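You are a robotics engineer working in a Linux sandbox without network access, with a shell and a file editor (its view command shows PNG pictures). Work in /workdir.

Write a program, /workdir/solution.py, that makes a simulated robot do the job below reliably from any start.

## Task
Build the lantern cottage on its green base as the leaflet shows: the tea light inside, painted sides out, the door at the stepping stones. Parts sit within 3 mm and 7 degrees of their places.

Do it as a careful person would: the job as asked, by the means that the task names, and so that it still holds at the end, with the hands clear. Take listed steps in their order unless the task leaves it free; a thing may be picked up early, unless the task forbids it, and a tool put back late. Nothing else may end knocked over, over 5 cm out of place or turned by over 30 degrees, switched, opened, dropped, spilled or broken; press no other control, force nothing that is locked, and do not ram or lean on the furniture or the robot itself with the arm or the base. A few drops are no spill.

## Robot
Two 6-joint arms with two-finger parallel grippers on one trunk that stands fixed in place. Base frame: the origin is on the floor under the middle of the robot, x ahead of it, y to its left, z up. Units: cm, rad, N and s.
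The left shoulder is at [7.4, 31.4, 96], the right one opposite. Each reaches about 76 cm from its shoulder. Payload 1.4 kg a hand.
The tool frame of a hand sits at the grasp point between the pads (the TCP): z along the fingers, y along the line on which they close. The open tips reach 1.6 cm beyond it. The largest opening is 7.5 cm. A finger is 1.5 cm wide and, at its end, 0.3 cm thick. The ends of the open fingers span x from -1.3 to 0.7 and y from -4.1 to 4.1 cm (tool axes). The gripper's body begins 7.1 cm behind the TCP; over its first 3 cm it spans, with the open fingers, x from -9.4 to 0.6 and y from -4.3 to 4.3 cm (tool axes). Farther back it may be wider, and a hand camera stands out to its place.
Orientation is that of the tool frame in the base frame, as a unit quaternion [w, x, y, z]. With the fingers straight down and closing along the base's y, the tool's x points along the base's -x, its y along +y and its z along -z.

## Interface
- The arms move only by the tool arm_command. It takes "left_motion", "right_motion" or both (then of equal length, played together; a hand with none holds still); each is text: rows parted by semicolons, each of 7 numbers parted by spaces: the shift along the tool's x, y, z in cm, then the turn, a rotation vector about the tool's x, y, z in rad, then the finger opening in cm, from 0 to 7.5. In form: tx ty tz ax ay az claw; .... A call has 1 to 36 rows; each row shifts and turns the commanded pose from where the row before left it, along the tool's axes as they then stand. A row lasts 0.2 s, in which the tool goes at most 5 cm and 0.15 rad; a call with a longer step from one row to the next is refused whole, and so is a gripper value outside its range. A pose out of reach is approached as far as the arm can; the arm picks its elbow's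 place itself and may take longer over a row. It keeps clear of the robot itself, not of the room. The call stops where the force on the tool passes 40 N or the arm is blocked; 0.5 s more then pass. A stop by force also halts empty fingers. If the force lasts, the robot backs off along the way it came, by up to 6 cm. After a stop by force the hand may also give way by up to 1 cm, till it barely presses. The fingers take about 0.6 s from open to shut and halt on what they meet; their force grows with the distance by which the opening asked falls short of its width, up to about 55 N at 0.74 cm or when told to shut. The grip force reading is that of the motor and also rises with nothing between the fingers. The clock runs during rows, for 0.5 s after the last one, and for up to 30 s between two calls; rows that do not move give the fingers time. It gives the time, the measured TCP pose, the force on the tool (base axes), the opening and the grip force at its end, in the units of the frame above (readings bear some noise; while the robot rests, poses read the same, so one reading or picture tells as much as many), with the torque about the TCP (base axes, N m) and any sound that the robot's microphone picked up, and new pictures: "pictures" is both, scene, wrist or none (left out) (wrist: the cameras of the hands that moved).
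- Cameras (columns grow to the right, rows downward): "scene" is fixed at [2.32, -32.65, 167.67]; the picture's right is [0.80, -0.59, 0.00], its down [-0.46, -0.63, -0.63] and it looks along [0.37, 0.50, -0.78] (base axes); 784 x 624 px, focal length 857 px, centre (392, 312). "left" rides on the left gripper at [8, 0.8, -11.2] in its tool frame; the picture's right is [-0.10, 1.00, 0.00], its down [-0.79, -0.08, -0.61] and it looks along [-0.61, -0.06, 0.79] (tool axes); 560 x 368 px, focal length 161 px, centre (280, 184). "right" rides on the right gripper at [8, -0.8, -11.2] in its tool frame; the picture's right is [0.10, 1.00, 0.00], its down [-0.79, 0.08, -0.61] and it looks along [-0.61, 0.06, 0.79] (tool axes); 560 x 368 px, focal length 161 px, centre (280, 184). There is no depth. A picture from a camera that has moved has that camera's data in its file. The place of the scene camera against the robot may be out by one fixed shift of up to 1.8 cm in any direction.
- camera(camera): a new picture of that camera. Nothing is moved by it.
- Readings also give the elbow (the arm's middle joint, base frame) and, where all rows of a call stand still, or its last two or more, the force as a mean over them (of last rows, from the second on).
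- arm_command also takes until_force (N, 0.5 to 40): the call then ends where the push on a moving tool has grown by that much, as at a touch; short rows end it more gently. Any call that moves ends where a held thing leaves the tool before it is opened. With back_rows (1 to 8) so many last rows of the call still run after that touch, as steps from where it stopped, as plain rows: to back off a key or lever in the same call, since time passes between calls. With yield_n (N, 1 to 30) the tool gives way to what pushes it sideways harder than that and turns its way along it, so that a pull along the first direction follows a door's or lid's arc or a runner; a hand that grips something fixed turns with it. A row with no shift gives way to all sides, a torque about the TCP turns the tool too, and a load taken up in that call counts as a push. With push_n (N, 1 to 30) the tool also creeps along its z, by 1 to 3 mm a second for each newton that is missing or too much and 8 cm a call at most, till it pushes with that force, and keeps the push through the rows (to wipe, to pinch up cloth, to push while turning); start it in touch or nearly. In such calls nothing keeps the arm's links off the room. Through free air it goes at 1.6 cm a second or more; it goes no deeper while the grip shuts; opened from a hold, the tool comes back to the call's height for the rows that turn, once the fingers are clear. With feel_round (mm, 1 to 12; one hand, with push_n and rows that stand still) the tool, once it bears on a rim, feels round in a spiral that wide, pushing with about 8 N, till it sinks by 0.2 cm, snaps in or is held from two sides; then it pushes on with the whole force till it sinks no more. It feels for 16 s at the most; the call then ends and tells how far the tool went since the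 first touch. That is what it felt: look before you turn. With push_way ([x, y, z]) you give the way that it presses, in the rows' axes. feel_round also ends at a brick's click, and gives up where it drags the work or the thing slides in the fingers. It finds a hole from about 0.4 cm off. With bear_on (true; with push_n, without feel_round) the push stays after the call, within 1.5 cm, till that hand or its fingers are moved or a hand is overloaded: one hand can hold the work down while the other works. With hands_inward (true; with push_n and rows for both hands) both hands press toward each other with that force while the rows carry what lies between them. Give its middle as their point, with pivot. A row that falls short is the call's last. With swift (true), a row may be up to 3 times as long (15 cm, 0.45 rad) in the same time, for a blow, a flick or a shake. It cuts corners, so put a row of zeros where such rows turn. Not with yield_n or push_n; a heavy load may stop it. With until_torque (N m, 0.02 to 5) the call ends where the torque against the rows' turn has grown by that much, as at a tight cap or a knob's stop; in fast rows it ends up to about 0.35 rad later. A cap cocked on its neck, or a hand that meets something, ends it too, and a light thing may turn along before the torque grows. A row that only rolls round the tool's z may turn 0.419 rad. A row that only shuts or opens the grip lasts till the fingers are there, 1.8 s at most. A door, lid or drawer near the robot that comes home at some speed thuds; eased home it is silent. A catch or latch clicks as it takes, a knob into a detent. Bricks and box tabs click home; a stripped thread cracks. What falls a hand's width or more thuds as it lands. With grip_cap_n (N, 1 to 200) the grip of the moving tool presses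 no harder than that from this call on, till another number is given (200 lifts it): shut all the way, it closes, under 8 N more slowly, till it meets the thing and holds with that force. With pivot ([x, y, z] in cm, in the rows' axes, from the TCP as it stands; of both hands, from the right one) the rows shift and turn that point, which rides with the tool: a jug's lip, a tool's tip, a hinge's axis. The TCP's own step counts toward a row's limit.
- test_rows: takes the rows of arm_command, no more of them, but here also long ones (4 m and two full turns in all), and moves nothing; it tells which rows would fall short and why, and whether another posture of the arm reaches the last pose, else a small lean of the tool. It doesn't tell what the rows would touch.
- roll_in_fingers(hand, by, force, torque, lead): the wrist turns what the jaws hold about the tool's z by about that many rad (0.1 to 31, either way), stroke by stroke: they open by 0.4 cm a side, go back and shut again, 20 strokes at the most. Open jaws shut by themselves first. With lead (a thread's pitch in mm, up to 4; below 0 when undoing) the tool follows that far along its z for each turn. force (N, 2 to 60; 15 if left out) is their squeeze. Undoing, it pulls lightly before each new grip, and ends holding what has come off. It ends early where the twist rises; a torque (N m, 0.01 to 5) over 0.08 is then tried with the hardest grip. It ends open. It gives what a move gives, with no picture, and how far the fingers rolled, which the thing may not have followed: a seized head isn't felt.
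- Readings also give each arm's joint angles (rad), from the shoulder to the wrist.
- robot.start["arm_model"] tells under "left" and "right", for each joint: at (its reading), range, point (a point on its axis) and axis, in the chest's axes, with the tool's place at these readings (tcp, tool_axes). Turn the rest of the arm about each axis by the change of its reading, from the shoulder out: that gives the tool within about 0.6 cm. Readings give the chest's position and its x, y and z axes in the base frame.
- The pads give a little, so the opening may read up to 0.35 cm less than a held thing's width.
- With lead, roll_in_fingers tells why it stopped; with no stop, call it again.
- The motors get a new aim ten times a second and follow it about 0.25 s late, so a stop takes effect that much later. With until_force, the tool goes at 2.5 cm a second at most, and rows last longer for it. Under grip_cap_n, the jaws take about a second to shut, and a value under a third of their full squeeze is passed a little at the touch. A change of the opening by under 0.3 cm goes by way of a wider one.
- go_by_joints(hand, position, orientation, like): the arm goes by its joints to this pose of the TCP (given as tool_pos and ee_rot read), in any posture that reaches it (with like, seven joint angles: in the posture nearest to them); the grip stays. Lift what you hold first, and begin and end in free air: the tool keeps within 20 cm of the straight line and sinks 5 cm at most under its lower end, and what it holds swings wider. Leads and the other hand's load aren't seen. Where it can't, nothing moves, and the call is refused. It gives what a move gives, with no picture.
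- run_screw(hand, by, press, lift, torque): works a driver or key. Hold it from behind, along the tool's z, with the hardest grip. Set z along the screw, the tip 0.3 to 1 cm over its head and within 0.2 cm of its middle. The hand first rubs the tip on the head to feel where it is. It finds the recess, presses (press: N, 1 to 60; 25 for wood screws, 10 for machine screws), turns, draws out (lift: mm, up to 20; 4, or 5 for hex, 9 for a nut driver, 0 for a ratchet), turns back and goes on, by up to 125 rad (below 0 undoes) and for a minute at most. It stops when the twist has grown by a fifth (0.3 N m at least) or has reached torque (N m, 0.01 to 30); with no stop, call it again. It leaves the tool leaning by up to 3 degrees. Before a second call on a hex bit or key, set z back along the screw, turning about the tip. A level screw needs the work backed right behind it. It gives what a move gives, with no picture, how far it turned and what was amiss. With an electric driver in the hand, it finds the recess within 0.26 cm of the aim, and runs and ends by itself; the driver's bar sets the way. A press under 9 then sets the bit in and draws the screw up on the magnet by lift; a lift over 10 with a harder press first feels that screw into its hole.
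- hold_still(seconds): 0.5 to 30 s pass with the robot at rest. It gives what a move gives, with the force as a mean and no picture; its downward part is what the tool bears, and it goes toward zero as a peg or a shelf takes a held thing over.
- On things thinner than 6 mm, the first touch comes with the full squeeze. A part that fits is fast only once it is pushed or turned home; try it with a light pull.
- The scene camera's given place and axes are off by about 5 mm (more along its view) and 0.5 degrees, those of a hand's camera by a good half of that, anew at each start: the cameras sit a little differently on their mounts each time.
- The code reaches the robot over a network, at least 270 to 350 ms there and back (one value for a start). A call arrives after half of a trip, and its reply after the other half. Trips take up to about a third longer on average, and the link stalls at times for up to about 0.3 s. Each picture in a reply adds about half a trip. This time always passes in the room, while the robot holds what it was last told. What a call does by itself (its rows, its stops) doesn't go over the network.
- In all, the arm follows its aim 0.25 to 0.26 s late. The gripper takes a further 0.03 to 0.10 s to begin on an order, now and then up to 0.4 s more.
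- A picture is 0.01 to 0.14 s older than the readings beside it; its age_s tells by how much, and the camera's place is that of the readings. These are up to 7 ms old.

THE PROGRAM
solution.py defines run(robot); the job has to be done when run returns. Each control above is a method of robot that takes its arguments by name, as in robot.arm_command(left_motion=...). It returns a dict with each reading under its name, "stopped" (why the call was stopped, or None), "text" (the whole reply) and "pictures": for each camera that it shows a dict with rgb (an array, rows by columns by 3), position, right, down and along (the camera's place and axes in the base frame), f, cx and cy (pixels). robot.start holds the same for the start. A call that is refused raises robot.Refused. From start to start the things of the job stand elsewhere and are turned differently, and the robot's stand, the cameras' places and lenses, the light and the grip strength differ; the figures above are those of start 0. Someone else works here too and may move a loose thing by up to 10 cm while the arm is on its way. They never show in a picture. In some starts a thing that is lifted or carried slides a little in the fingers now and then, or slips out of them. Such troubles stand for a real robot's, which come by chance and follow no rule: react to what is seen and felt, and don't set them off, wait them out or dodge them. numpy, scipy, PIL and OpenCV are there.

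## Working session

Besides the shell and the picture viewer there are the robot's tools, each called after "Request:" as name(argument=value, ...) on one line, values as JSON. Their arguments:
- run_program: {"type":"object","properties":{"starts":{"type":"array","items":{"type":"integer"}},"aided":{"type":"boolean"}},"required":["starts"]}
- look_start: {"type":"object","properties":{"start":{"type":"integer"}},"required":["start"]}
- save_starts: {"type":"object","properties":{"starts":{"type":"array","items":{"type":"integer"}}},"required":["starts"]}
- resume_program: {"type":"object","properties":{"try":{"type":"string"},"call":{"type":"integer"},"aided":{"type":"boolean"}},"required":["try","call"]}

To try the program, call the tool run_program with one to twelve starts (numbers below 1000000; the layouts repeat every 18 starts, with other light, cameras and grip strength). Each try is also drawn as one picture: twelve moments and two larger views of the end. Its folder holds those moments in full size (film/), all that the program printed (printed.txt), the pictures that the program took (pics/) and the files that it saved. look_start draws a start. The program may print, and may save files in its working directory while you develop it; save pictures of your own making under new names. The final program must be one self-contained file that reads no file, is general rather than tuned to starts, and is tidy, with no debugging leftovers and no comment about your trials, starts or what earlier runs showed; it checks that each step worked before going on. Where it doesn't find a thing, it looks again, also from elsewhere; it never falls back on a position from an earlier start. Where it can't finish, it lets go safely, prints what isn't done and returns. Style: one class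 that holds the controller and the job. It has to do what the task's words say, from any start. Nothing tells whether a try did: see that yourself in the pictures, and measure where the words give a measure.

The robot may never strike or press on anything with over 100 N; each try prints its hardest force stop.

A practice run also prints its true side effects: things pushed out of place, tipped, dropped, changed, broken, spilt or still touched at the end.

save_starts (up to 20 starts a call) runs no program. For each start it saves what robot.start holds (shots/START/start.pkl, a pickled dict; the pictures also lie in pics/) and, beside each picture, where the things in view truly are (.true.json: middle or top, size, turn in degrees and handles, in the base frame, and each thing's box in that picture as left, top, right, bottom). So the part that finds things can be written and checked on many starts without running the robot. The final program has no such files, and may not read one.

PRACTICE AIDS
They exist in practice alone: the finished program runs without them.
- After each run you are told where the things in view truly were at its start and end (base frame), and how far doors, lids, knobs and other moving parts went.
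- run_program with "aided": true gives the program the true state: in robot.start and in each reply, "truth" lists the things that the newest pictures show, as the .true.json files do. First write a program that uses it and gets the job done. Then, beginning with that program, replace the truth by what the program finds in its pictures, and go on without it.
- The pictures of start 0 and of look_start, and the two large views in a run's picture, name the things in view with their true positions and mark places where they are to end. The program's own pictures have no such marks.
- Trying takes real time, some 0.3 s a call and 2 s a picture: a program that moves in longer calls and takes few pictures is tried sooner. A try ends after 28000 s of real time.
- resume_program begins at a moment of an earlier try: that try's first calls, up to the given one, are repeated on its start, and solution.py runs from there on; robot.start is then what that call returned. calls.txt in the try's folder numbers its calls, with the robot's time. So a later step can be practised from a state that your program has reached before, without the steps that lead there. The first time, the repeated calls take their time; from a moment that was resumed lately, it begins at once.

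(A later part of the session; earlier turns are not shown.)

```bash
cd /workdir; cat src/b_vision.py
```

```text
# ---------------------------------------------------------------- frames and views

def frame(name, pose, parent=None, shape=None, **more):
    """Something with an uncertain pose, which may ride on a parent and may have a solid model."""
    return Record(name=name, pose=pose, prior=pose, cov=None, parent=parent, shape=shape, **more)


def expect(item, pose, cov):
    """Sets where a frame is thought to be, and how surely, in its parent's axes."""
    axes = np.kron(np.eye(2), pose[:3, :3])
    item.pose = item.prior = pose
    item.cov = axes.T @ cov @ axes


def lineage(item):
    return [item] + (lineage(item.parent) if item.parent else [])


def where(item):
    return where(item.parent) @ item.pose if item.parent else item.pose


def rides_on(item, carrier):
    return any(link is carrier for link in lineage(item))


def view_of(picture, camera, **more):
    return Record(camera=camera, image=picture["rgb"].astype(np.float32), likeness=None, focal=picture["f"],
                  centre=np.array([picture["cx"], picture["cy"]]) - 0.5,
                  limits=np.array(picture["rgb"].shape[1::-1]), **more)


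def altered(record, **changes):
    return Record(**{**vars(record), **changes})


def project(view, points):
    return points[..., :2] / np.maximum(points[..., 2:], 1e-3) * view.focal + view.centre


def rays(view, pixels):
    ways = np.c_[(pixels - view.centre) / view.focal, np.ones(len(pixels))]
    return ways / size(ways)[:, None]


def sample(image, pixels):
    grid = pixels.astype(np.float32).reshape(len(pixels), -1, 2)
    found = cv2.remap(image, grid[..., 0], grid[..., 1], cv2.INTER_LINEAR, borderMode=cv2.BORDER_REPLICATE)
    return found.reshape(pixels.shape[:-1] + image.shape[2:])


def toward(origin, ways, middle, radius):
    """Which rays pass through a ball."""
    gap = middle - origin
    outside = gap @ gap - radius**2
    return np.nonzero(ways @ gap > np.sqrt(outside))[0] if outside > 0 else np.arange(len(ways))


def passage(solid, origin, ways, grow=0.0):
    """Where rays enter and leave a convex solid, and by which faces."""
    slope = ways @ solid.normals.T
    slope[np.abs(slope) < 1e-9] = 1e-9
    depth = (solid.levels + grow - solid.normals @ origin) / slope
    enter, leave = np.where(slope < 0, depth, -1e9), np.where(slope > 0, depth, 1e9)
    return enter.max(1), leave.min(1), enter.argmax(1), leave.argmin(1)


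def cast(view, pixels):
    """What the models show at these pixels: depth, normal, paint and the body's number."""
    camera = where(view.camera)
    ways = rays(view, pixels)
    fall = -ways @ camera[2, :3]
    depth = np.where(fall > 0.05, (camera[2, 3] - TABLE) / np.maximum(fall, 0.05), 1e4)
    normal = np.tile([0.0, 0.0, 1.0], (len(ways), 1))
    paint = np.where(depth < 1e4, PAINT["table"], PAINT["any"])
    owner = np.full(len(ways), -1)
    for number, body in enumerate(view.bodies):
        pose = where(body)
        local = inverse(pose) @ camera
        origin, local_ways = local[:3, 3], ways @ local[:3, :3].T
        near = toward(origin, local_ways, body.shape.middle, body.shape.radius)
        for solid in body.shape.solids if len(near) else ():
            hit = near[toward(origin, local_ways[near], solid.middle, solid.radius)]
            if not len(hit):
                continue
            enter, leave, face, _ = passage(solid, origin, local_ways[hit])
            normals, paints = solid.normals[face], solid.paints[face]
            for cut in solid.cuts:
                start, end, _, inner = passage(cut, origin, local_ways[hit], 1e-3)
                inside = (start <= enter) & (enter < end)
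                enter = np.where(inside, end, enter)
                normals[inside], paints[inside] = -cut.normals[inner[inside]], cut.paints[inner[inside]]
            first = (0 < enter) & (enter < leave) & (enter < depth[hit])
            hit = hit[first]
            depth[hit], paint[hit], owner[hit] = enter[first], paints[first], number
            normal[hit] = normals[first] @ pose[:3, :3].T
    return depth, normal, paint, owner


def keep(marks, which):
    return Record(**{name: values[which] for name, values in vars(marks).items()})


def edge_marks(view, names, gap):
    """Points on the visible edges of the named bodies, with the paints on their two sides."""
    to_camera = inverse(where(view.camera))
    rows = []
    for number, body in enumerate(view.bodies):
        if body.name not in names:
            continue
        shape, pose = body.shape, to_camera @ where(body)
        front = np.einsum("ekj,ej->ek", shape.flanks, inverse(pose)[:3, 3] - shape.edges[:, 0]) > 0
        ends = carry(pose, shape.edges)
        run = np.diff(project(view, ends), axis=1)[:, 0]
        length = size(run)
        shown = (~shape.smooth | (front[:, 0] != front[:, 1])) & (ends[..., 2].min(1) > 1) & (length > 0.7)
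        count = np.where(shown, np.clip(np.round(length / gap), 1, 60), 0).astype(int)
        edge = np.repeat(np.arange(len(count)), count)
        part = (np.arange(len(edge)) - np.repeat(np.cumsum(count) - count, count) + 0.5) / count[edge]
        point = shape.edges[edge, 0] + part[:, None] * (shape.edges[edge, 1] - shape.edges[edge, 0])
        seen = carry(pose, point)
        rows.append((np.full(len(edge), number), point, project(view, seen), size(seen),
                     run[edge, ::-1] * (-1, 1) / length[edge, None], np.minimum(length[edge] / count[edge] / gap, 1)))
    if not rows:
        return None
    marks = Record(**dict(zip(("body", "point", "pixel", "depth", "across", "weight"), map(np.concatenate, zip(*rows)))))
    marks = keep(marks, ((marks.pixel > 3) & (marks.pixel < view.limits - 4)).all(1))
    marks = keep(marks, cast(view, marks.pixel)[0] > marks.depth - 0.04)
    beside = marks.pixel[:, None] + np.array([-2, -0.5, 0.5, 2])[:, None] * marks.across[:, None]
    depth, normal, paint, owner = (found.reshape((-1, 4) + found.shape[1:])
                                   for found in cast(view, beside.reshape(-1, 2)))
    change = (paint[:, 1:] != paint[:, :-1]) | ((normal[:, 1:] * normal[:, :-1]).sum(-1) < 0.8)
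    own = (owner == marks.body[:, None]) & (np.abs(depth / marks.depth[:, None] - 1) < 0.005 + 6 / view.focal)
    robot = np.array([body.name.startswith(tuple(SIDE)) for body in view.bodies] + [False])
    marks.paint = paint
    marks.weight *= np.where(change[:, 0] | change[:, 2], 0.25, 1)
    marks = keep(marks, change[:, 1] & own[:, 1:3].any(1) & (robot[marks.body] | ~robot[owner].any(1)))
    return marks if len(marks.body) else None


def tone(colour):
    """Log colour as red and blue against green, and brightness."""
    level = np.log(np.maximum(colour, 0) + 8.0)
    return np.stack([level[..., 0] - level[..., 1], level[..., 2] - level[..., 1], level.mean(-1)], -1)


TONES = tone(np.array(list(COLOURS.values()), float))


def mismatch(found, paint):
    """How unlike a paint a tone is; gloss may wash its colour out."""
    hue, wanted = found[..., :2], TONES[paint][..., :2]
    strength = np.clip((hue * wanted).sum(-1) / ((wanted**2).sum(-1) + 1e-4), 0.55, 1.35)
    miss = ((hue - strength[..., None] * wanted)**2).sum(-1) / 0.11**2 + ((found[..., 2] - TONES[paint][..., 2]) / 0.6)**2
    return np.where(paint == PAINT["any"], 3.0, miss)


def match_edges(view, marks, reach):
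    """Gives each mark its three likeliest edges in the picture, within reach pixels."""
    places = np.arange(-reach - 2, reach + 2.01, 0.5)
    line = marks.pixel[:, None] + places[:, None] * marks.across[:, None]
    along = marks.across[:, None, ::-1] * (1, -1)
    colour = sum(sample(view.image, line + side * along) for side in (-0.9, 0, 0.9)) / 3
    slope = size(2 * (colour[:, 5:-3] - colour[:, 3:-5]) + colour[:, 6:-2] - colour[:, 2:-6]) / 4
    before, after = tone((colour[:, :-8] + colour[:, 1:-7]) / 2), tone((colour[:, 8:] + colour[:, 7:-1]) / 2)
    paint = marks.paint[:, :, None]
    quality = slope**2 / (slope**2 + 25)
    for found, near, far in ((before, 1, 0), (after, 2, 3)):
        quality *= 0.1 + np.exp(-np.minimum(mismatch(found, paint[:, near]), mismatch(found, paint[:, far])) / 4)
    jump, wanted = after - before, TONES[paint[:, 2]] - TONES[paint[:, 1]]
    contrast = (jump**2 * (0.6, 0.6, 3)).sum(-1)
    expected = (wanted**2 * (1, 1, 0.15)).sum(-1) + 0.02
    agreement = np.clip(2.5 * (jump * wanted * (1, 1, 0.15)).sum(-1) / expected, 0.02, 1)
    quality *= contrast / (contrast + 0.06) * (agreement + (1 - agreement) * 0.02 / expected)
    quality[:, [0, -1]] = 0
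    quality[:, 1:-1] *= (slope[:, 1:-1] > slope[:, :-2]) & (slope[:, 1:-1] >= slope[:, 2:])
    best = np.clip(np.argsort(-quality, 1)[:, :3], 1, slope.shape[1] - 2)
    left, top, right = (np.take_along_axis(slope, best + k, 1) for k in (-1, 0, 1))
    marks.found = places[4 + best] + np.clip((left - right) / np.minimum(4 * (left - 2 * top + right), -1e-6), -0.25, 0.25)
    marks.quality = np.take_along_axis(quality, best, 1)
    return marks


def edge_errors(view, marks, columns, blur):
    """The marks' distances from their edges, their weights, and how the frames would change them."""
    camera = where(view.camera)
    poses = np.array([where(body) for body in view.bodies])[marks.body]
    points = carry(poses, marks.point[:, None])[:, 0]
    seen = carry(inverse(camera), points)
    gaps = ((project(view, seen) - marks.pixel) * marks.across).sum(1)[:, None] - marks.found
    belief = marks.quality * np.exp(-0.5 * (gaps / blur)**2)
    total = belief.sum(1)
    marks.hit = marks.weight * total / (total + 0.04)
    pull = np.c_[marks.across, -(marks.across * seen[:, :2]).sum(1) / seen[:, 2]] * view.focal / seen[:, 2:]
    pull = pull @ camera[:3, :3].T
    slopes = np.zeros((len(points), 6 * len(columns)))
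    movers = [(item, marks.body == number, 1) for number in np.unique(marks.body) for item in lineage(view.bodies[number])]
    for item, rows, sign in movers + [(item, slice(None), -1) for item in lineage(view.camera)]:
        if id(item) in columns:
            pose = where(item)
            local = pull[rows] @ pose[:3, :3]
            slopes[rows, columns[id(item)]] += sign * np.c_[local, np.cross(carry(inverse(pose), points[rows]), local)]
    return (belief * gaps).sum(1) / (total + 1e-12), marks.hit, slopes


# Stages of a fit: how far to search for edges, and the blurs with which they are weighed, in pixels.
FINE = ((4, (2, 1.2, 0.8)), (2.5, (0.7, 0.6)))
NEAR = ((10, (5, 3.5, 2.5)),) + FINE
WIDE = ((25, (15, 10, 7, 5)), (18, (7, 5))) + NEAR


def fit(views, free, bodies, stages):
    """Moves the free frames so that the bodies' edges lie on those in the pictures.

    Returns for each body's name the length of edge in view and the share of it that was found.
    """
    names = [body.name for body in bodies]
    columns = {id(item): slice(6 * i, 6 * i + 6) for i, item in enumerate(free)}
    priors = np.array([item.prior for item in free])
    stiffness = block_diag(*[np.linalg.inv(item.cov) for item in free])
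    for reach, blurs in stages:
        marked = [(view, edge_marks(view, names, 2.5 if reach < 5 else 4)) for view in views]
        marked = [(view, match_edges(view, marks, reach)) for view, marks in marked if marks]
        for blur in np.repeat(blurs, 2):
            normal = stiffness.copy()
            pull = stiffness @ between(priors, np.array([item.pose for item in free])).ravel()
            for view, marks in marked:
                errors, weights, slopes = edge_errors(view, marks, columns, blur)
                weighted = slopes.T * weights / max(blur, 0.9)**2
                normal += weighted @ slopes
                pull += weighted @ errors
            for item, change in zip(free, step(-np.linalg.solve(normal, pull).reshape(-1, 6))):
                item.pose = item.pose @ change
    sums = {name: np.zeros(2) for name in names}
    for view, marks in marked:
        for number in np.unique(marks.body):
            rows = marks.body == number
            sums[view.bodies[number].name] += marks.weight[rows].sum(), marks.hit[rows].sum()
    return {name: Record(length=length, share=hit / (length + 1e-9)) for name, (length, hit) in sums.items()}


# ---------------------------------------------------------------- searching by colour

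def lattice(xs, ys):
    return np.stack(np.meshgrid(xs, ys), -1).reshape(-1, 2)


def likeness(view):
    """How well each pixel suits each paint."""
    if view.likeness is None:
        tones = tone(view.image)
        view.likeness = np.stack([np.exp(-mismatch(tones, paint) / 4) for paint in PAINT.values()], -1).astype(np.float32)
    return view.likeness


def table_top(view):
    """Points of the table's plane where the picture has the table's colour."""
    likes = likeness(view)
    mask = cv2.erode((likes.argmax(-1) == PAINT["table"]).astype(np.uint8), np.ones((5, 5)))
    _, labels, stats, _ = cv2.connectedComponentsWithStats(mask)
    pixels = np.argwhere((mask > 0) & (stats[labels, cv2.CC_STAT_AREA] > 800))[::5, ::-1]
    camera = where(view.camera)
    ways = rays(view, pixels) @ camera[:3, :3].T
    ways = ways[ways[:, 2] < -0.35]
    return camera[:2, 3] + ways[:, :2] * (TABLE - camera[2, 3]) / ways[:, 2:]


def scorer(view, members):
    """A function that tells how much better the picture is explained with painted points at given places.

    The paint -1 stands for a point next to the members, which the other bodies should explain.
    """
    rest = altered(view, bodies=[body for body in view.bodies if not any(body is member for member in members)])
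    width, height = view.limits
    depth, _, paint, _ = cast(rest, lattice(np.arange(0.5, width, 2), np.arange(0.5, height, 2)))
    depth, paint = (found.reshape(height // 2, -1).repeat(2, 0).repeat(2, 1) for found in (depth, paint))
    likes = likeness(view)
    plain = np.maximum(np.take_along_axis(likes, paint[..., None], -1), likes[..., [PAINT["table"]]])
    own = np.unique(np.concatenate([part.paints for member in members for solid in member.shape.solids
                                    for part in [solid] + solid.cuts]))
    gains = np.concatenate([likes - plain, plain - 1], -1)
    gains[..., PAINT["any"]] = gains[..., own].max(-1)
    to_camera = inverse(where(view.camera))

    def score(points, paints):
        seen = carry(to_camera, points)
        pixels = project(view, seen) + 0.5
        inside = np.clip(pixels, 0, view.limits - 1)
        u, v = np.moveaxis(inside.astype(int), -1, 0)
        return (gains[v, u, paints] * ((pixels == inside).all(-1) & (size(seen) < depth[v, u] + 1))).sum(-1)
    return score


def silhouette(view, members, middle, radius):
    """Points on the members as the camera sees them and points just around them, with their paints."""
    pose = shift(*where(view.camera)[:3, 3])
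    reach = size(middle - pose[:3, 3])
    pose[:3, :3] = Rotation.align_vectors(middle - pose[:3, 3], (0, 0, 1))[0].as_matrix()
    lens = Record(camera=frame("lens", pose), bodies=members, focal=14 * reach / radius, centre=np.full(2, 15.5))
    pixels = lattice(range(32), range(32))
    depth, _, paint, owner = cast(lens, pixels)
    own = owner >= 0
    wanted = cv2.dilate(own.astype(np.uint8).reshape(32, 32), np.ones((5, 5))).ravel() > 0
    points = carry(pose, rays(lens, pixels) * np.where(own, depth, np.minimum(depth, reach))[:, None])
    return points[wanted], np.where(own, paint, -1)[wanted]


def search(views, item, attitudes, places):
    """The likeliest poses of a thing with its riders, among rows of attitudes and places on the table."""
    members = [body for body in views[0].bodies if rides_on(body, item)]
    scores = [scorer(view, members) for view in views]
    item.pose = np.eye(4)
    cloud = np.concatenate([carry(where(member), member.shape.outline) for member in members])
    middle = (cloud.min(0) + cloud.max(0)) / 2
    radius = size(cloud - middle).max()
    attitudes = attitudes.copy()
    attitudes[..., :2, 3] -= carry(attitudes, middle[None])[..., 0, :2]
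    core = carry(attitudes.reshape(-1, 4, 4), middle + 0.75 * (cloud - middle)).reshape(-1, 3)
    core = np.random.default_rng(0).choice(core, 48)
    probes = np.r_[core, [(x, y, TABLE) for x, y in ring(1.2 * radius + 1, n=12)]]
    spots = np.pad(places, ((0, 0), (0, 1)))
    promise = sum(score(spots[:, None] + probes, np.repeat([PAINT["any"], -1], [48, 12])) for score in scores)
    around = np.pad(lattice(range(-4, 5), range(-4, 5)), ((0, 0), (0, 1))) * max(radius / 11, 0.3)
    found = []
    for _ in range(3):
        spot = spots[promise.argmax()]
        promise[size(spots - spot) < 0.5 * radius + 1.5] = -np.inf
        for row in attitudes:
            totals = []
            for attitude in row:
                item.pose = shift(*spot) @ attitude
                shapes = [silhouette(view, members, carry(item.pose, middle[None])[0], radius) for view in views]
                totals.append(sum(score(around[:, None] + points, paints) for score, (points, paints) in zip(scores, shapes)))
            best, moves = np.max(totals, 1), around[np.argmax(totals, 1)]
            peaks = (best >= np.roll(best, 1)) & (best >= np.roll(best, -1))
            found += zip(best[peaks], shift(*(spot + moves[peaks]).T) @ row[peaks])
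    return [pose for _, pose in sorted(found, key=lambda entry: -entry[0])[:4]]
```

```bash
cd /workdir; sed -n 1,420p src/c_job.py
```

```text
# ---------------------------------------------------------------- how a hand differs from its reading

def error_kernel(hand, first, second):
    """Covariance between the hand's errors at two stacks of read poses."""
    def causes(poses):
        _, pitch, swing, _ = links(hand, solve(hand, poses)[0])
        effect = np.zeros((len(poses), 6, 12))
        effect[:, :3, :3], effect[:, :3, 3:6] = 0.4 * np.eye(3), 0.2 * poses[:, :3, :3]
        effect[:, 5, 6], effect[:, 3:, 7], effect[:, 3:, 8] = 2 * DEG, 3 * DEG * pitch[:, :3, 1], 3 * DEG * swing[:, :3, 0]
        effect[:, 3:, 9:] = poses[:, :3, :3] * np.array([1, 1, 3]) * DEG
        return effect.reshape(-1, 12)

    apart = (size(first[:, None, :3, 3] - second[:, :3, 3]) / 20)**2
    apart += (3 - np.einsum("aij,bij->ab", first[:, :3, :3], second[:, :3, :3])) / 1.2**2
    return (causes(first) @ causes(second).T + np.kron(np.exp(-apart / 2), spread(0.25, 0.25, 0.25, 0.7, 0.7, 0.7))
            + np.kron(np.exp(-apart * 15), spread(0.06, 0.06, 0.06, 0.2, 0.2, 0.2)))


def ease(count):
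    """Shares of a way, one for each row, that start and end gently."""
    share = np.arange(1, count + 1) / count
    return share - np.sin(2 * np.pi * share) / (4 * np.pi)


# ---------------------------------------------------------------- the parts and their ways into the house

def attitudes(kind, tips, yaws):
    """Poses in which a thing may rest on the table: a row of yaws for each tip about its x and y."""
    tipped = np.array([turn("x", x * DEG) @ turn("y", y * DEG) for x, y in tips])
    tipped[:, 2, 3] = TABLE - carry(tipped, MODELS[kind].points)[..., 2].min(1)
    return turn("z", np.array(yaws) * DEG) @ tipped[:, None]


def grasp_list(spots, yaws, tilts):
    """Tool poses on a part, with a cost for holding it off centre or steeply."""
    x, y, z, yaw, tilt = np.array([(*spot, yaw, tilt) for spot in spots for yaw in yaws for tilt in tilts], float).T
    return Record(poses=pointing(x, y, z, yaw * DEG, tilt * DEG), costs=((tilt - 15) / 35)**2 + (np.hypot(x, y) / 1.5)**2)


def gives(leans=(0,), twists=(0,)):
    """Small turns that a part can make where it stands as the fingers shut, with their costs."""
    lean, twist = np.array(list(product(leans, twists)), float).T
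    return Record(poses=turn("z", twist * DEG) @ turn("x", lean * DEG), costs=(lean / 6)**2 + (twist / 15)**2)


def way_in(seat, rows, corner=(1, 1), tips=(0, 0), kept=0):
    """The poses by which a part is led to a seat with one corner of its foot first.

    A row holds the share of the tipping, the corner's shift along x and y toward its own side, and
    its height. The part hovers at the first row, is aimed at the next two, and then runs through the
    rest, which slide the sunk corner against the sides that guide it. A share of the lean may be kept.
    """
    (sx, sy), (share, x, y, z) = np.sign(corner), np.transpose(rows)
    tip = turn("y", sx * tips[0] * DEG * share) @ turn("x", -sy * tips[1] * DEG * np.maximum(share, kept))
    return Record(seat=seat, poses=seat @ shift(sx * x, sy * y, z) @ about((*corner, 0), tip), cost=kept**2)


LIGHT_ROWS = [(1, -0.3, 0, 4), (1, -0.3, 0, 2), (1, -0.3, 0, 1.25),
              (1, -0.3, 0, 0.35), (1, 0.5, 0, 0.15), (0, 0.3, 0, -0.2), (0, 0, 0, -0.4)]
GABLE_ROWS = [(1, -0.35, 1.6, 4), (1, -0.35, 0.7, 2), (1, -0.35, -0.2, 1.25),
              (1, -0.35, -0.2, 0.45), (1, -0.35, 0.6, 0.3), (1, -0.35, 0.3, -0.1), (1, 0.6, 0.1, -0.2),
              (0, 0.4, 0, -0.35), (0, 0, 0, -0.45)]
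WALL_ROWS = [(1, 1.8, -0.25, 4), (1, 0.9, -0.25, 2), (1, 0.5, -0.25, 1.25),
             (1, 0.5, -0.25, 0.45), (1, 0.5, 0.6, 0.3), (1, 0.5, 0.3, -0.1), (0, 0.4, 0, -0.25),
             (0, -0.6, 0, -0.2), (0, -0.2, 0, -0.4)]
ROOF_ROWS = [(0, 0, 0, 4), (0, 0, 0, 1.9), (0, 0, 0, 1.05), (0, 0, 0, -0.35)]
CHIMNEY_ROWS = [(1, 0.2, 0.2, 4), (1, 0.2, 0.2, 2.3), (1, 0.2, 0.2, 1.55),
                (1, 0.2, 0.2, 0.85), (1, -0.2, -0.2, 0.75), (0.3, -0.1, -0.1, 0.2), (0, 0, 0, -0.15)]
TABLE_ROWS = [(0, 0, 0, 4), (0, 0, 0, 1.5), (0, 0, 0, 0.6), (0, 0, 0, -0.2)]

SIGNS = (-1, 1)
KEPT = (0, 1, 1.4)
TILTS = range(-40, 71, 10)
ALL_ROUND = range(0, 360, 15)
PANEL = Record(width=1.2, opening=4.5, carrier="base", depth=0.8, yaws=ALL_ROUND,
               tips=[(0, 0), (90, 0), (-90, 0), (0, 90), (0, -90)], gives=gives((0, -5, 5, -10, 10, -14, 14)))
GABLE = altered(PANEL, grasps=grasp_list([(0, 0, 8.3), (0, 0, 7.2), (-1.5, 0, 6.9), (1.5, 0, 6.9)], (0, 180), TILTS))
KINDS = {
    "base": Record(yaws=ALL_ROUND, tips=[(0, 0)]),
    "stand": Record(yaws=ALL_ROUND, tips=[(0, 0)]),
    "leaflet": Record(yaws=range(-120, -59, 6), tips=[(0, 0)]),
    "tea light": Record(
        width=3.8, opening=7, carrier="base", depth=0.8, yaws=ALL_ROUND, tips=[(0, 0), (90, 0)], gives=gives(),
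        grasps=grasp_list([(0, 0, 2.4), (0, 0, 2.7)], range(0, 360, 20), range(0, 61, 10)),
        ways=[way_in(shift(z=WELL_FLOOR) @ turn("z", yaw * DEG), LIGHT_ROWS, (1.9, 0), (6, 0))
              for yaw in range(0, 360, 30)]),
    "window gable": altered(
        GABLE, ways=[way_in(shift(0, 4.39, GROOVE_FLOOR) @ turn("z", np.pi), GABLE_ROWS, (4.4 * x, 0.6 * y), (3.5, 4), kept)
                     for x, y, kept in product(SIGNS, SIGNS, KEPT)]),
    "door gable": altered(
        GABLE, ways=[way_in(shift(0, -4.39, GROOVE_FLOOR), GABLE_ROWS, (4.4 * x, -0.6), (3.5, 4), kept)
                     for x, kept in product(SIGNS, KEPT)]),
    "wall": altered(
        PANEL, grasps=grasp_list([(x, 0, 4.9) for x in (-1.2, 0, 1.2)], (0, 180), TILTS),
        ways=[way_in(shift(3.8 * x, 0, GROOVE_FLOOR) @ turn("z", x * np.pi / 2), WALL_ROWS, (-3.75 * x, 0.6 * y), (2, 4), kept)
              for x, y, kept in product(SIGNS, SIGNS, KEPT)]),
    "roof": Record(
        width=1.34, opening=4.5, carrier="base", depth=0.62, yaws=ALL_ROUND, tips=[(0, 0), (90, 0), (-90, 0)],
        gives=Record(poses=np.array([about((0, 0, 7), turn("y", lean * DEG) @ turn("z", twist * DEG))
                                     for lean, twist in product((0, -9, 9, -18, 18), (0, -15, 15))]),
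                     costs=np.array([(lean / 7)**2 + (twist / 12)**2
                                     for lean, twist in product((0, -9, 9, -18, 18), (0, -15, 15))])),
        grasps=grasp_list([(0, y, 7.95) for y in (-1.5, 0, 1.5)], (90, 270), TILTS),
        ways=[way_in(shift(z=5.68), ROOF_ROWS)]),
    "chimney": Record(
        width=2.33, opening=5.5, carrier="roof", depth=1.1, yaws=range(0, 180, 15), tips=[(0, 0), (90, 0)],
        gives=gives(twists=(0, -12, 12, -24, 24)),
        grasps=grasp_list([(0, 0, 2.0), (0, 0, 2.4)], range(0, 360, 90), range(-20, 61, 10)),
        ways=[way_in(shift(0, 3.59, 7.79) @ turn("z", yaw * DEG), CHIMNEY_ROWS, (0.66 * x, 0.66 * y), (8, 8))
              for yaw, x, y in product(range(0, 360, 90), SIGNS, SIGNS)]),
}
STEPS = [["tea light"], ["window gable"], ["first wall", "second wall"], ["door gable"], ["roof"], ["chimney"]]

# How far a thing may have strayed between two pictures.
ON_TABLE = spread(0.3, 0.3, 0.001, 0.002, 0.002, 2)
IN_PLACE = spread(0.1, 0.1, 0.02, 0.5, 0.5, 0.5)
LET_GO = spread(0.3, 0.3, 0.3, 3, 3, 3)
IN_FINGERS = spread(0.12, 0.03, 0.12, 0.3, 0.7, 0.3)
SLID = spread(1, 0.05, 1, 0.5, 10, 0.5)

PARK = {hand: pointing(26, 36 * side, 98, 0.2 * side) for hand, side in SIDE.items()}
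LOOKOUTS = [(hand, pointing(x, y * side, z, yaw * side, tilt))
            for pair in (((32, 22, 98, -0.2, 0.25), (48, 16, 100, -0.1, 0.5)),
                         ((42, 34, 96, 0, 0.35), (36, 2, 96, -0.5, 0.3)))
            for hand, side in SIDE.items() for x, y, z, yaw, tilt in pair]


def kit():
    """The things of the job, none of them found yet."""
    def thing(name, kind, pose=shift(z=TABLE), parent=None):
        things[name] = frame(name, pose, parent, MODELS[kind], kind=kind, lost=True, known=False, tried=[])
        expect(things[name], pose, IN_PLACE if parent else ON_TABLE)
        return things[name]

    things = {}
    thing("base", "base")
    for gable, wall in (("window gable", "first wall"), ("door gable", "second wall")):
        stand = thing(gable + "'s stand", "stand")
        thing(gable, gable, shift(0, 3.5, 0.7), stand)
        thing(wall, "wall", shift(0, -3.5, 0.7), stand)
    for name in ("roof", "leaflet", "tea light", "chimney"):
        thing(name, name)
    return things


def doubtful(seen):
    return seen.length > 14 and seen.share < 0.42


class Setback(Exception):
    """A step did not work out."""


class CottageBuilder:
    """Moves the arms, keeps track of the things and builds the cottage."""

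    def __init__(self, robot):
        self.robot = robot
        self.random = np.random.default_rng(0)
        self.things = kit()
        self.table = np.float32(box(70, 130, 53, 5))
        self.command = {hand: read_pose(robot.start, hand) for hand in SIDE}
        self.opening = dict.fromkeys(SIDE, OPEN)
        self.errors = {hand: [] for hand in SIDE}
        self.tools, self.cameras, self.grips = {}, {}, {}
        for hand, reading in self.command.items():
            self.grips[hand] = frame(hand + " grip", np.eye(4))
            self.cameras[hand] = frame(hand + " camera", inverse(reading) @ camera_pose(robot.start["pictures"][hand]))
            expect(self.cameras[hand], self.cameras[hand].pose, spread(0.3, 0.3, 0.3, 0.3, 0.3, 0.3))
        self.take(robot.start)

    # ------------------------------------------------------------ where the hands truly are

    def expected_error(self, hand, readings):
        """The nudges from read poses to the true ones, and the covariance of the first."""
        own = error_kernel(hand, readings[:1], readings[:1])
        if not self.errors[hand]:
            return np.zeros((len(readings), 6)), own
        known, errors = map(np.array, zip(*self.errors[hand][-40:]))
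        age = np.arange(len(known))[::-1]
        noise = np.kron(np.diag(np.minimum(1 + 3 * age**2, 40)), spread(0.015, 0.015, 0.015, 0.05, 0.05, 0.05))
        cross = error_kernel(hand, known, readings)
        gain = np.linalg.solve(error_kernel(hand, known, known) + noise, np.c_[errors.ravel(), cross[:, :6]])
        return (gain[:, 0] @ cross).reshape(-1, 6), own - cross[:, :6].T @ gain[:, 1:]

    def readings_for(self, hand, poses, rounds=3):
        readings = poses
        for _ in range(rounds):
            readings = nudge(poses, -self.expected_error(hand, readings)[0])
        return readings

    def take(self, reply):
        """Notes a reply, and where it says the hands are."""
        self.reply = reply
        for hand in SIDE:
            reading = read_pose(reply, hand)
            error, cov = self.expected_error(hand, reading[None])
            tool = frame(hand, reading, shape=hand_model(reply[hand + "_gripper_width"]), reading=reading)
            expect(tool, nudge(reading, error[0]), cov + spread(0.15, 0.15, 0.15, 0.5, 0.5, 0.5))
            self.tools[hand] = self.grips[hand].parent = tool
            self.cameras[hand] = altered(self.cameras[hand], parent=tool)

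    def load(self, hand):
        return next((item for item in self.things.values() if item.parent is self.grips[hand]), None)

    def grasp_on(self, part):
        """The tool's pose on the part that it holds."""
        return inverse(part.parent.pose @ part.pose)

    # ------------------------------------------------------------ room to move

    def room(self, hand, poses, opening, load=None, without=None):
        """The least gap between the arm, with its load, and everything else."""
        balls = hand_balls(opening)
        if load:
            balls = np.r_[balls, np.pad(carry(inverse(self.grasp_on(load)), load.shape.outline), ((0, 0), (0, 1)))]
        middles, radii = arm_balls(hand, solve(hand, poses)[0])
        points = np.concatenate([carry(poses, balls[:, :3]), middles], -2)
        gap = np.minimum(points[..., 2] - TABLE, self.table[:, 1].max() - points[..., 1])
        for item in self.things.values():
            if item.known and item is not without and not rides_on(item, self.tools[hand]):
                gap = np.minimum(gap, distance(item.shape, where(item), points, 8))
        return (gap - np.r_[balls[:, 3], radii]).min(-1)

    def route(self, hand, goal):
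        """Joint angles of the corners of a short and roomy way to a pose."""
        ends = np.array([self.tools[hand].pose, goal])
        opening, load = self.opening[hand], self.load(hand)
        tightest = self.room(hand, ends, opening, load).min()
        least = min(0.6 * tightest, tightest - 0.2, 1.2)
        joints = solve(hand, ends)[0]
        share = np.clip(self.random.uniform(-0.6, 1.6, (700, 1)), 0, 1)
        drift = self.random.normal(0, 1, (700, 6)) * (5, 5, 4, 0.1, 0.1, 0.15) + (-4, 0, 5, 0, 0, 0)
        vias = nudge(links(hand, joints[0] + share * (joints[1] - joints[0]))[3], drift * self.random.uniform(0.2, 1.8, (700, 1)))
        vias = vias[solve(hand, self.readings_for(hand, vias, 1))[1] > 2]
        vias = vias[self.room(hand, vias, opening, load) > 2][:80]
        joints = np.r_[joints, solve(hand, vias)[0]]
        lengths = size((joints[:, None] - joints) * (45, 35, 35, 22, 18, 10))
        costs, tested = lengths + 3, set()
        while True:
            total, before = dijkstra(costs, indices=1, return_predecessors=True)
            if not total[0] < 1e5:
                raise Setback(f"no free way for the {hand} hand")
            way = [0]
            while way[-1] != 1:
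                way.append(before[way[-1]])
            fresh = {(min(leg), max(leg)) for leg in zip(way, way[1:])} - tested
            if not fresh:
                return joints[way]
            tested |= fresh
            for a, b in fresh:
                poses = links(hand, np.linspace(joints[a], joints[b], int(lengths[a, b]) + 3))[3]
                room = self.room(hand, poses, opening, load)
                costs[a, b] = costs[b, a] = costs[a, b] + (np.maximum(3.5 - room, 0)**3).sum() + 1e5 * (room.min() < least)

    def standoff(self, hand, pose, opening):
        """A pose nearby with the fingers clear of the part, from which they can slide straight onto it."""
        back, up = lattice(np.arange(0, 7.1, 1), np.arange(0, 6.1, 1.5)).T
        shares = np.array([1, 0.7, 0.45, 0.2])[:, None]
        poses = shift(z=shares * up) @ pose @ shift(z=-shares * back)
        room = self.room(hand, poses, opening)
        slack = solve(hand, self.readings_for(hand, poses[0], 1))[1]
        costs = 3 * np.maximum(2.6 - room[0], 0)**2 + 10 * np.maximum(1 - room.min(0), 0)**2
        costs += np.maximum(3 - slack, 0)**2 + 50 * (slack < 0.5) + 0.1 * back + 0.15 * up
        return poses[0, costs.argmin()]

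    # ------------------------------------------------------------ moving

    def play(self, hand, commands):
        """Sends commanded poses as rows, and checks that they ran and that the load is still held."""
        for first in range(0, len(commands), 36):
            chunk = np.concatenate([[self.command[hand]], commands[first:first + 36]])
            rows = "; ".join(" ".join(f"{value:.5f}" for value in (*row, self.opening[hand]))
                             for row in between(chunk[:-1], chunk[1:]))
            self.take(self.robot.arm_command(**{hand + "_motion": rows}))
            self.command[hand] = read_pose(self.reply, hand) if self.reply["stopped"] else chunk[-1]
            load = self.load(hand)
            if load and self.reply[hand + "_gripper_width"] < 0.6 * KINDS[load.kind].width:
                self.drop(load)
            if self.reply["stopped"]:
                raise Setback(f"the {hand} arm was {self.reply['stopped']}")

    def drop(self, part):
        pose = where(part)
        part.parent, part.lost = None, True
        expect(part, shift(*pose[:2, 3], TABLE), ON_TABLE)
        raise Setback(f"the {part.name} slipped out of the fingers")

    def travel(self, hand, goal, opening=None):
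        """Goes to a pose by a free way, with the other hand parked."""
        if goal is not PARK[hand]:
            self.park(OTHER[hand])
        if opening is not None:
            self.opening[hand] = opening
        corners = self.route(hand, goal)
        commands = [self.command[hand]]
        for a, b in zip(corners, corners[1:]):
            steps = links(hand, np.linspace(a, b, 21))[3]
            steps = between(steps[:-1], steps[1:])
            count = int(20 * max(size(steps[:, :3]).max() / 2.6, size(steps[:, 3:]).max() / 0.085)) + 2
            commands += list(self.readings_for(hand, links(hand, a + ease(count)[:, None] * (b - a))[3]))
        self.play(hand, self.paced(commands, 4.5, 0.14))

    def park(self, hand):
        if size(self.tools[hand].pose[:3, 3] - PARK[hand][:3, 3]) > 6:
            self.travel(hand, PARK[hand])

    @staticmethod
    def paced(poses, stride, angle):
        """Straight steps from the first pose through the others."""
        steps = []
        for start, end in zip(poses, poses[1:]):
            way = offset(start, end)
            count = int(max(size(way[:3]) / stride, size(way[3:]) / angle)) + 1
            steps += [nudge(start, way * (i + 1) / count) for i in range(count)]
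        return steps

    def glide(self, hand, goals, pace=0.6, lag=None):
        """Goes straight through poses, making up for the arm's lag: the given one, or else the present one."""
        if lag is None:
            lag = offset(self.tools[hand].reading, self.command[hand])
        readings = self.readings_for(hand, np.reshape(goals, (-1, 4, 4)))
        commands = nudge(readings, np.tile(lag, (len(readings), 1)))
        self.play(hand, self.paced([self.command[hand], *commands], pace, 0.08 * pace))

    def rise(self, hand, goal, pace=0.8):
        self.glide(hand, goal, pace, np.array([0, 0, 0.5, 0, 0, 0]))

    def sink(self, hand, goal, pace=0.8):
        self.glide(hand, goal, pace, np.array([0, 0, -0.1, 0, 0, 0]))

    def aim(self, hand, goal, tolerance):
        """Brings the hand to a pose that is worked out anew from each picture."""
        for _ in range(4):
            self.glide(hand, shift(z=-np.clip(goal()[2, 3] - self.tools[hand].pose[2, 3], 0, 0.3)) @ goal(), 0.4)
            self.look(hand)
            miss = offset(self.tools[hand].pose, goal())
            if size(miss * (1, 1, 0.4, 4, 4, 4)) < tolerance:
                return
        if size(miss * (1, 1, 0.4, 4, 4, 4)) > 4 * tolerance:
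            raise Setback(f"the {hand} hand doesn't get to its aim")

    def set_fingers(self, hand, opening):
        self.opening[hand] = opening
        self.play(hand, [self.command[hand]])
        return self.reply[hand + "_gripper_width"]

    # ------------------------------------------------------------ looking

    def view(self, hand):
        self.take(self.robot.camera(camera=hand))
        hands = list(self.tools.values())
        return view_of(self.reply["pictures"][hand], self.cameras[hand], hands=hands, bodies=hands, tool=self.tools[hand])

    def stage(self, views, extra=()):
        """Puts the things whose places are known into the views, and returns them."""
        things = [item for item in self.things.values() if not item.lost or any(item is other for other in extra)]
        for view in views:
            view.bodies = view.hands + things
        return things

    def places(self, margin):
        """Points on the table, at least that far from its edge."""
        grid = lattice(np.arange(15.0, 90), np.arange(-60.0, 75))
        return grid[[cv2.pointPolygonTest(self.table, point, True) > margin for point in grid.tolist()]]

    def find(self, item, views, reach=np.inf, fallen=False):
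        """Searches the views for a thing on the table, with what stands on it; tells how well it was seen."""
        members = [other for other in self.things.values() if rides_on(other, item)]
        self.stage(views, members)
        before, last = altered(item), where(item)
        places = self.places(-2)
        places = places[size(places - last[:2, 3]) < reach]
        kind, item.parent, best = KINDS[item.kind], None, None
        guesses = search(views, item, attitudes(item.kind, kind.tips if fallen else kind.tips[:1], kind.yaws), places)
        for guess in guesses + [last] * (item.known and not before.parent):
            expect(item, guess, spread(3, 3, 2, 4, 4, 10) if item.kind == "base" else spread(2, 2, 0.2, 1, 1, 10))
            seen = fit(views, [item], members, WIDE if item.shape.radius > 10 else NEAR).values()
            length, hits = sum(one.length for one in seen), sum(one.length * one.share for one in seen)
            merit = hits - 0.62 * length - 1.5
            if merit > (best.merit if best else 0):
                best = Record(merit=merit, pose=item.pose, level=nudge(guess, offset(guess, item.pose) * (1, 1, 0, 0, 0, 1)))
        if best:
            expect(item, best.level, ON_TABLE)
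            item.pose = best.pose
            for member in members:
                member.lost, member.known = False, True
        else:
            vars(item).update(vars(before))
        return best

    def follow(self, item, views):
        """Tries to pick up the track of a thing that isn't quite where it was."""
        before = altered(item)
        members = [other for other in self.things.values() if rides_on(other, item)]
        self.stage(views, members)
        expect(item, item.pose, LET_GO if item.parent else 9 * ON_TABLE)
        seen = fit(views, [item], [item], NEAR)[item.name]
        if seen.length > 14 and seen.share > 0.6:
            expect(item, item.pose, IN_PLACE if item.parent else ON_TABLE)
            item.lost = False
        else:
            vars(item).update(vars(before))
        return not item.lost

    def examine(self, views, wanted=None):
        """Corrects the poses of the hands and the things by the views; tells how well each thing was seen."""
        tools = [view.tool for view in views]
        grips = [grip for grip in self.grips.values() if grip.parent is tools[-1] and self.load(tools[-1].name)]
        starts = [tool.pose for tool in tools]
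        if wanted:
            wanted.lost = True
        for stages in (WIDE if np.trace(tools[0].cov[3:, 3:]) > (2.5 * DEG)**2 else NEAR, WIDE):
            marks = [item for item in self.stage(views) if not rides_on(item, tools[-1])]
            for tool, start in zip(tools, starts):
                tool.pose = start
            seen = fit(views, tools, marks, stages)
            strays = [item for item in marks if doubtful(seen[item.name])]
```

```bash
cd /workdir; sed -n 420,720p src/c_job.py
```

```text
            strays = [item for item in marks if doubtful(seen[item.name])]
            if len(strays) < sum(one.length > 14 for one in seen.values()) / 2 or stages is WIDE:
                break
        for item in strays:
            item.lost = True
        for item in self.things.values():
            if item.lost and not rides_on(item, tools[-1]) and not (item.parent and item.parent.lost):
                self.track(item, views, item is wanted or any(item is stray for stray in strays))
        for grip in grips:
            self.check_grip(grip, views)
        things = self.stage(views)
        seen = fit(views, tools + grips + [item for item in things if not rides_on(item, tools[-1])], things, FINE)
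        for item in things:
            item.prior = item.pose
        for tool in tools:
            self.errors[tool.name].append((tool.reading, offset(tool.reading, tool.pose)))
        return seen

    def track(self, item, views, fresh):
        """Looks for a lost thing: where it was, then around there, then on the whole table."""
        if not item.known:
            return self.find(item, views)
        if item.parent:
            return self.follow(item, views) or self.find(item, views, 20, True)
        return self.find(item, views, 13) or (not fresh and self.find(item, views, fallen=True))

    def check_grip(self, grip, views):
        """Finds how the part lies between the pads, along which it may have slid."""
        load = self.load(grip.parent.name)
        self.stage(views)
        centred = step(between(np.eye(4), grip.pose) * (1, 0, 1, 0, 1, 0))
        results = []
        for cov, stages in ((9 * IN_FINGERS, NEAR), (SLID, WIDE)):
            expect(grip, centred, cov)
            results.append((fit(views, [grip], [load], stages)[load.name].share, grip.pose))
            if results[-1][0] > 0.72:
                break
        pose = max(results, key=lambda result: result[0])[1]
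        slid = size(between(centred, pose) * (1, 0, 1, 0, 8, 0)) > 0.3
        expect(grip, step(between(np.eye(4), pose) * (1, 0, 1, 0, 1, 0)) if slid else centred, IN_FINGERS)
        grip.pose = pose

    def look(self, hand, wanted=None):
        return self.examine([self.view(hand)], wanted)

    def survey(self):
        """Finds the base from both hands, which ties their views together, and then the other things."""
        base, views, sightings = self.things["base"], [], []
        for hand, pose in LOOKOUTS:
            self.travel(hand, pose)
            views.append(self.view(hand))
            self.cameras[hand].prior = self.cameras[hand].pose
            fit(views[-1:], [self.cameras[hand]], [self.tools[hand]], NEAR)
            best = self.find(base, views[-1:])
            if best and best.merit > 15:
                sightings.append((best, views[-1]))
            if len(views) % 4 == 0 and len({view.tool.name for _, view in sightings}) == 2:
                break
        if not sightings:
            raise Setback("the base was not found")
        surest = max((best for best, _ in sightings), key=lambda best: best.merit)
        expect(base, surest.level, 100 * ON_TABLE)
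        sightings = [(best, view) for best, view in sightings if size(offset(best.pose, surest.pose)[3:]) < 0.4]
        for best, view in sightings:
            view.tool.pose = base.pose @ inverse(best.pose) @ view.tool.pose
        views = [view for _, view in sightings]
        self.stage(views)
        fit(views, [base] + [view.tool for view in views], [base], FINE)
        expect(base, base.pose, 0.1 * ON_TABLE)
        self.table = cv2.convexHull(np.concatenate([table_top(view) for view in views]).astype(np.float32))[:, 0]
        self.examine(views)
        self.take(self.reply)

    def seek(self, item):
        """Looks for a lost thing from one place after another, the nearest first."""
        for hand, pose in sorted(LOOKOUTS, key=lambda lookout: size(lookout[1][:2, 3] - where(item)[:2, 3] + (10, 0))):
            if item.lost:
                self.travel(hand, pose)
                self.look(hand)
        if item.lost:
            raise Setback(f"the {item.name} was not found")

    # ------------------------------------------------------------ choosing how to hold and carry a part

    def strain(self, hand, poses, opening, part):
        """What it costs to work at these poses, for reach and for room."""
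        cost = np.full(poses.shape[:-2], 200.0)
        worth = solve(hand, poses)[1] > -1.5
        if worth.any():
            readings = self.readings_for(hand, poses[worth], 1)
            slack = np.minimum(solve(hand, readings)[1], solve(hand, shift(z=3.5) @ readings)[1] + 1)
            room = self.room(hand, poses[worth], opening, without=part)
            cost[worth] = (0.15 * np.maximum(6 - slack, 0)**2 + 8 * np.maximum(2 - slack, 0)**2 + 100 * (slack < 0.5)
                           + 4 * np.maximum(1.2 - room, 0)**2 + 100 * (room < 0.1))
        return cost

    def taking(self, hand, part, poses, grasps):
        """The costs of taking a part that stands at these poses, by pose, give and grasp."""
        kind = KINDS[part.kind]
        gives = kind.gives.poses if poses.ndim == 2 else kind.gives.poses[:1]
        tools = poses[..., None, None, :, :] @ gives[:, None] @ grasps
        return self.strain(hand, tools, kind.opening, part) + kind.gives.costs[:len(gives), None]

    def putting(self, hand, part, ways, grasps):
        """The costs of leading a part along these ways, by way and grasp."""
        poses = np.array([(where(way.carrier) if way.carrier else np.eye(4)) @ way.poses[[2, -1]] for way in ways])
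        poses[:, 1, 2, 3] += 0.3
        strains = self.strain(hand, poses[:, :, None] @ grasps, KINDS[part.kind].width + 1.5, part)
        return strains.max(1) + np.array([way.cost for way in ways])[:, None]

    def seats(self, part):
        """The ways to the part's free seats; those that it has failed on cost a little more."""
        kind = KINDS[part.kind]
        taken = [item.pose for item in self.things.values() if item.kind == part.kind and item is not part and self.seated(item)]
        return [altered(way, carrier=self.things[kind.carrier], index=i, cost=way.cost + 0.7 * part.tried.count(i))
                for i, way in enumerate(kind.ways) if all(size(pose[:3, 3] - way.seat[:3, 3]) > 2 for pose in taken)]

    def stopovers(self, part):
        """Ways to free places on the table, each with the cost of getting on from there with a new grasp."""
        kind = KINDS[part.kind]
        reach = size(part.shape.points[:, :2]).max()
        places = self.places(reach + 2)
        places = np.pad(places[places[:, 0] < 62], ((0, 0), (0, 1)), constant_values=TABLE)
        for item in self.things.values():
            if item.known and item is not part:
                places = places[distance(item.shape, where(item), places + (0, 0, 1), 20) > reach + 2.5]
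        places = self.random.choice(places, 400)
        poses = shift(*places.T) @ turn("z", self.random.uniform(0, 2 * np.pi, len(places)))
        costs = np.full(len(poses), np.inf)
        for hand in SIDE:
            onward = self.putting(hand, part, self.seats(part), kind.grasps.poses).min(0) + kind.grasps.costs
            good = np.argsort(onward)[:12]
            costs = np.minimum(costs, (self.taking(hand, part, poses, kind.grasps.poses[good])[:, 0] + onward[good]).min(1))
        return [altered(way_in(poses[i], TABLE_ROWS), carrier=None, index=None, cost=costs[i] + 5) for i in np.argsort(costs)[:200]]

    def plan(self, part):
        """The cheapest hand, grasp and way that take a part to its seat, if need be by a stop on the table."""
        kind, offers = KINDS[part.kind], []
        for hand in SIDE:
            if part.parent is self.grips[hand]:
                offers = [Record(hand=hand, grasps=self.grasp_on(part)[None], costs=np.zeros(1), gives=kind.gives.poses)]
                break
            costs = self.taking(hand, part, where(part), kind.grasps.poses) + kind.grasps.costs
            good = np.argsort(costs.min(0))[:60]
            offers.append(Record(hand=hand, grasps=kind.grasps.poses[good], costs=costs.min(0)[good],
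                                 gives=kind.gives.poses[costs.argmin(0)[good]]))
        best = Record(cost=np.inf)
        for ways, count in ((self.seats, None), (self.stopovers, 15)):
            if best.cost > 7:
                ways = ways(part)
                for offer in offers:
                    costs = self.putting(offer.hand, part, ways, offer.grasps[:count]) + offer.costs[:count]
                    way, grasp = np.unravel_index(costs.argmin(), costs.shape)
                    if costs[way, grasp] < best.cost:
                        best = Record(cost=costs[way, grasp], hand=offer.hand, grasp=offer.grasps[grasp],
                                      give=offer.gives[grasp], way=ways[way])
        return best

    # ------------------------------------------------------------ taking and placing

    def pick(self, part, plan):
        """Takes a part and lifts it clear; returns without it if it turns out to stand elsewhere."""
        hand, kind, planned = plan.hand, KINDS[part.kind], where(part)

        def goal():
            miss = offset(planned, where(part))
            if part.kind == "tea light" and planned[2, 2] > 0.9:
                miss[3:] = 0
            if part.lost or size(miss * (1, 1, 1, 8, 8, 8)) > 2:
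                raise Setback(f"the {part.name} is not where it was")
            return nudge(planned, miss) @ plan.give @ plan.grasp

        self.travel(hand, self.standoff(hand, goal(), kind.opening), kind.opening)
        self.look(hand, part)
        self.sink(hand, goal() @ shift(z=-0.8))
        self.look(hand)
        self.aim(hand, goal, 0.25)
        in_fingers = inverse(self.tools[hand].pose) @ goal() @ inverse(plan.grasp)
        width = self.set_fingers(hand, 0)
        if abs(width - kind.width) > 0.45:
            raise Setback(f"the fingers missed the {part.name}")
        part.parent, part.pose = self.grips[hand], inverse(plan.grasp)
        expect(part.parent, in_fingers @ plan.grasp, IN_FINGERS)
        self.rise(hand, shift(z=3.5) @ self.tools[hand].pose)
        self.look(hand)

    def gap_to(self, seat, part):
        """How high the part's foot stands above a seat, and how far it lies beside it."""
        points = part.shape.points[part.shape.points[:, 2] < 0.1]
        moves = carry(inverse(seat) @ where(part), points) - points
        return moves[:, 2].max(), size(moves[:, :2].mean(0))

    def place(self, part, plan):
        """Leads the held part along its way and lets go if it went in; else lifts it again."""
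        hand, way, kind = plan.hand, plan.way, KINDS[part.kind]

        def carrier():
            if way.carrier and way.carrier.lost:
                raise Setback(f"the {way.carrier.name} is not where it was")
            return where(way.carrier) if way.carrier else np.eye(4)

        def goals():
            return carrier() @ way.poses @ self.grasp_on(part)

        self.travel(hand, goals()[0])
        self.look(hand)
        self.sink(hand, goals()[1])
        self.look(hand)
        self.aim(hand, lambda: goals()[2], 0.14)
        self.glide(hand, goals()[3:], 0.25)
        self.look(hand)
        high, beside = self.gap_to(carrier() @ way.seat, part)
        if way.carrier and (high > 0.7 * kind.depth or beside > 0.45):
            part.tried.append(way.index)
            self.rise(hand, shift(z=3) @ self.tools[hand].pose)
            return
        self.sink(hand, self.tools[hand].pose)
        self.release(hand, part, way.carrier, way.seat)

    def release(self, hand, part, carrier, seat):
        """Opens the fingers, draws them off and sees where the part has come to rest."""
        width, pose = KINDS[part.kind].width, self.tools[hand].pose
        opening = next((width + more for more in (3, 2.2) if self.room(hand, pose, width + more) > 0.7), width + 1.5)
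        part.parent = carrier
        expect(part, seat, LET_GO if carrier else ON_TABLE)
        self.set_fingers(hand, opening)
        self.rise(hand, self.standoff(hand, pose, opening))
        self.look(hand)
        if part.parent:
            expect(part, part.pose, IN_PLACE)

    def seated(self, part):
        kind = KINDS[part.kind]
        if part.lost or part.parent is not self.things[kind.carrier]:
            return False
        if part.kind == "tea light":
            return size(part.pose[:3, 3] - kind.ways[0].seat[:3, 3]) < 0.3 and part.pose[2, 2] > np.cos(4 * DEG)
        misses = between(np.array([way.seat for way in kind.ways]), part.pose)
        return bool(((size(misses[:, :3]) < 0.3) & (size(misses[:, 3:]) < 6 * DEG)).any())

    # ------------------------------------------------------------ the job

    def advance(self, parts):
        """Does the next thing toward getting one of these parts into the house."""
        held = [part for part in parts if any(part.parent is grip for grip in self.grips.values())]
        for item in [self.things[KINDS[parts[0].kind].carrier]] + parts:
            if item.lost:
                self.seek(item)
        plan, part = min(((self.plan(part), part) for part in held or parts), key=lambda choice: choice[0].cost)
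        if plan.cost > 90:
            raise Setback(f"the {part.name} is out of reach")
        if held:
            self.place(part, plan)
        else:
            self.pick(part, plan)

    def back_off(self):
        """Draws each hand clear of whatever it is near."""
        for hand in SIDE:
            load = self.load(hand)
            if not load and self.opening[hand] == 0:
                self.set_fingers(hand, min(self.reply[hand + "_gripper_width"] + 2.5, OPEN))
            pose = self.tools[hand].pose
            if self.room(hand, pose, self.opening[hand], load) < 1.2:
                self.rise(hand, shift(z=3) @ pose if load else self.standoff(hand, pose, self.opening[hand]))

    def unfinished(self):
        return [[self.things[name] for name in names if not self.seated(self.things[name])] for names in STEPS]

    def build(self):
        self.survey()
        for item in self.things.values():
            if not item.known:
                self.seek(item)
        for _ in range(45):
            parts = next((parts for parts in self.unfinished() if parts), None)
            if not parts:
                break
            try:
                self.advance(parts)
            except Setback as setback:
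                print(setback)
                self.back_off()
        for hand in SIDE:
            self.park(hand)


def run(robot):
    CottageBuilder(robot).build()
```

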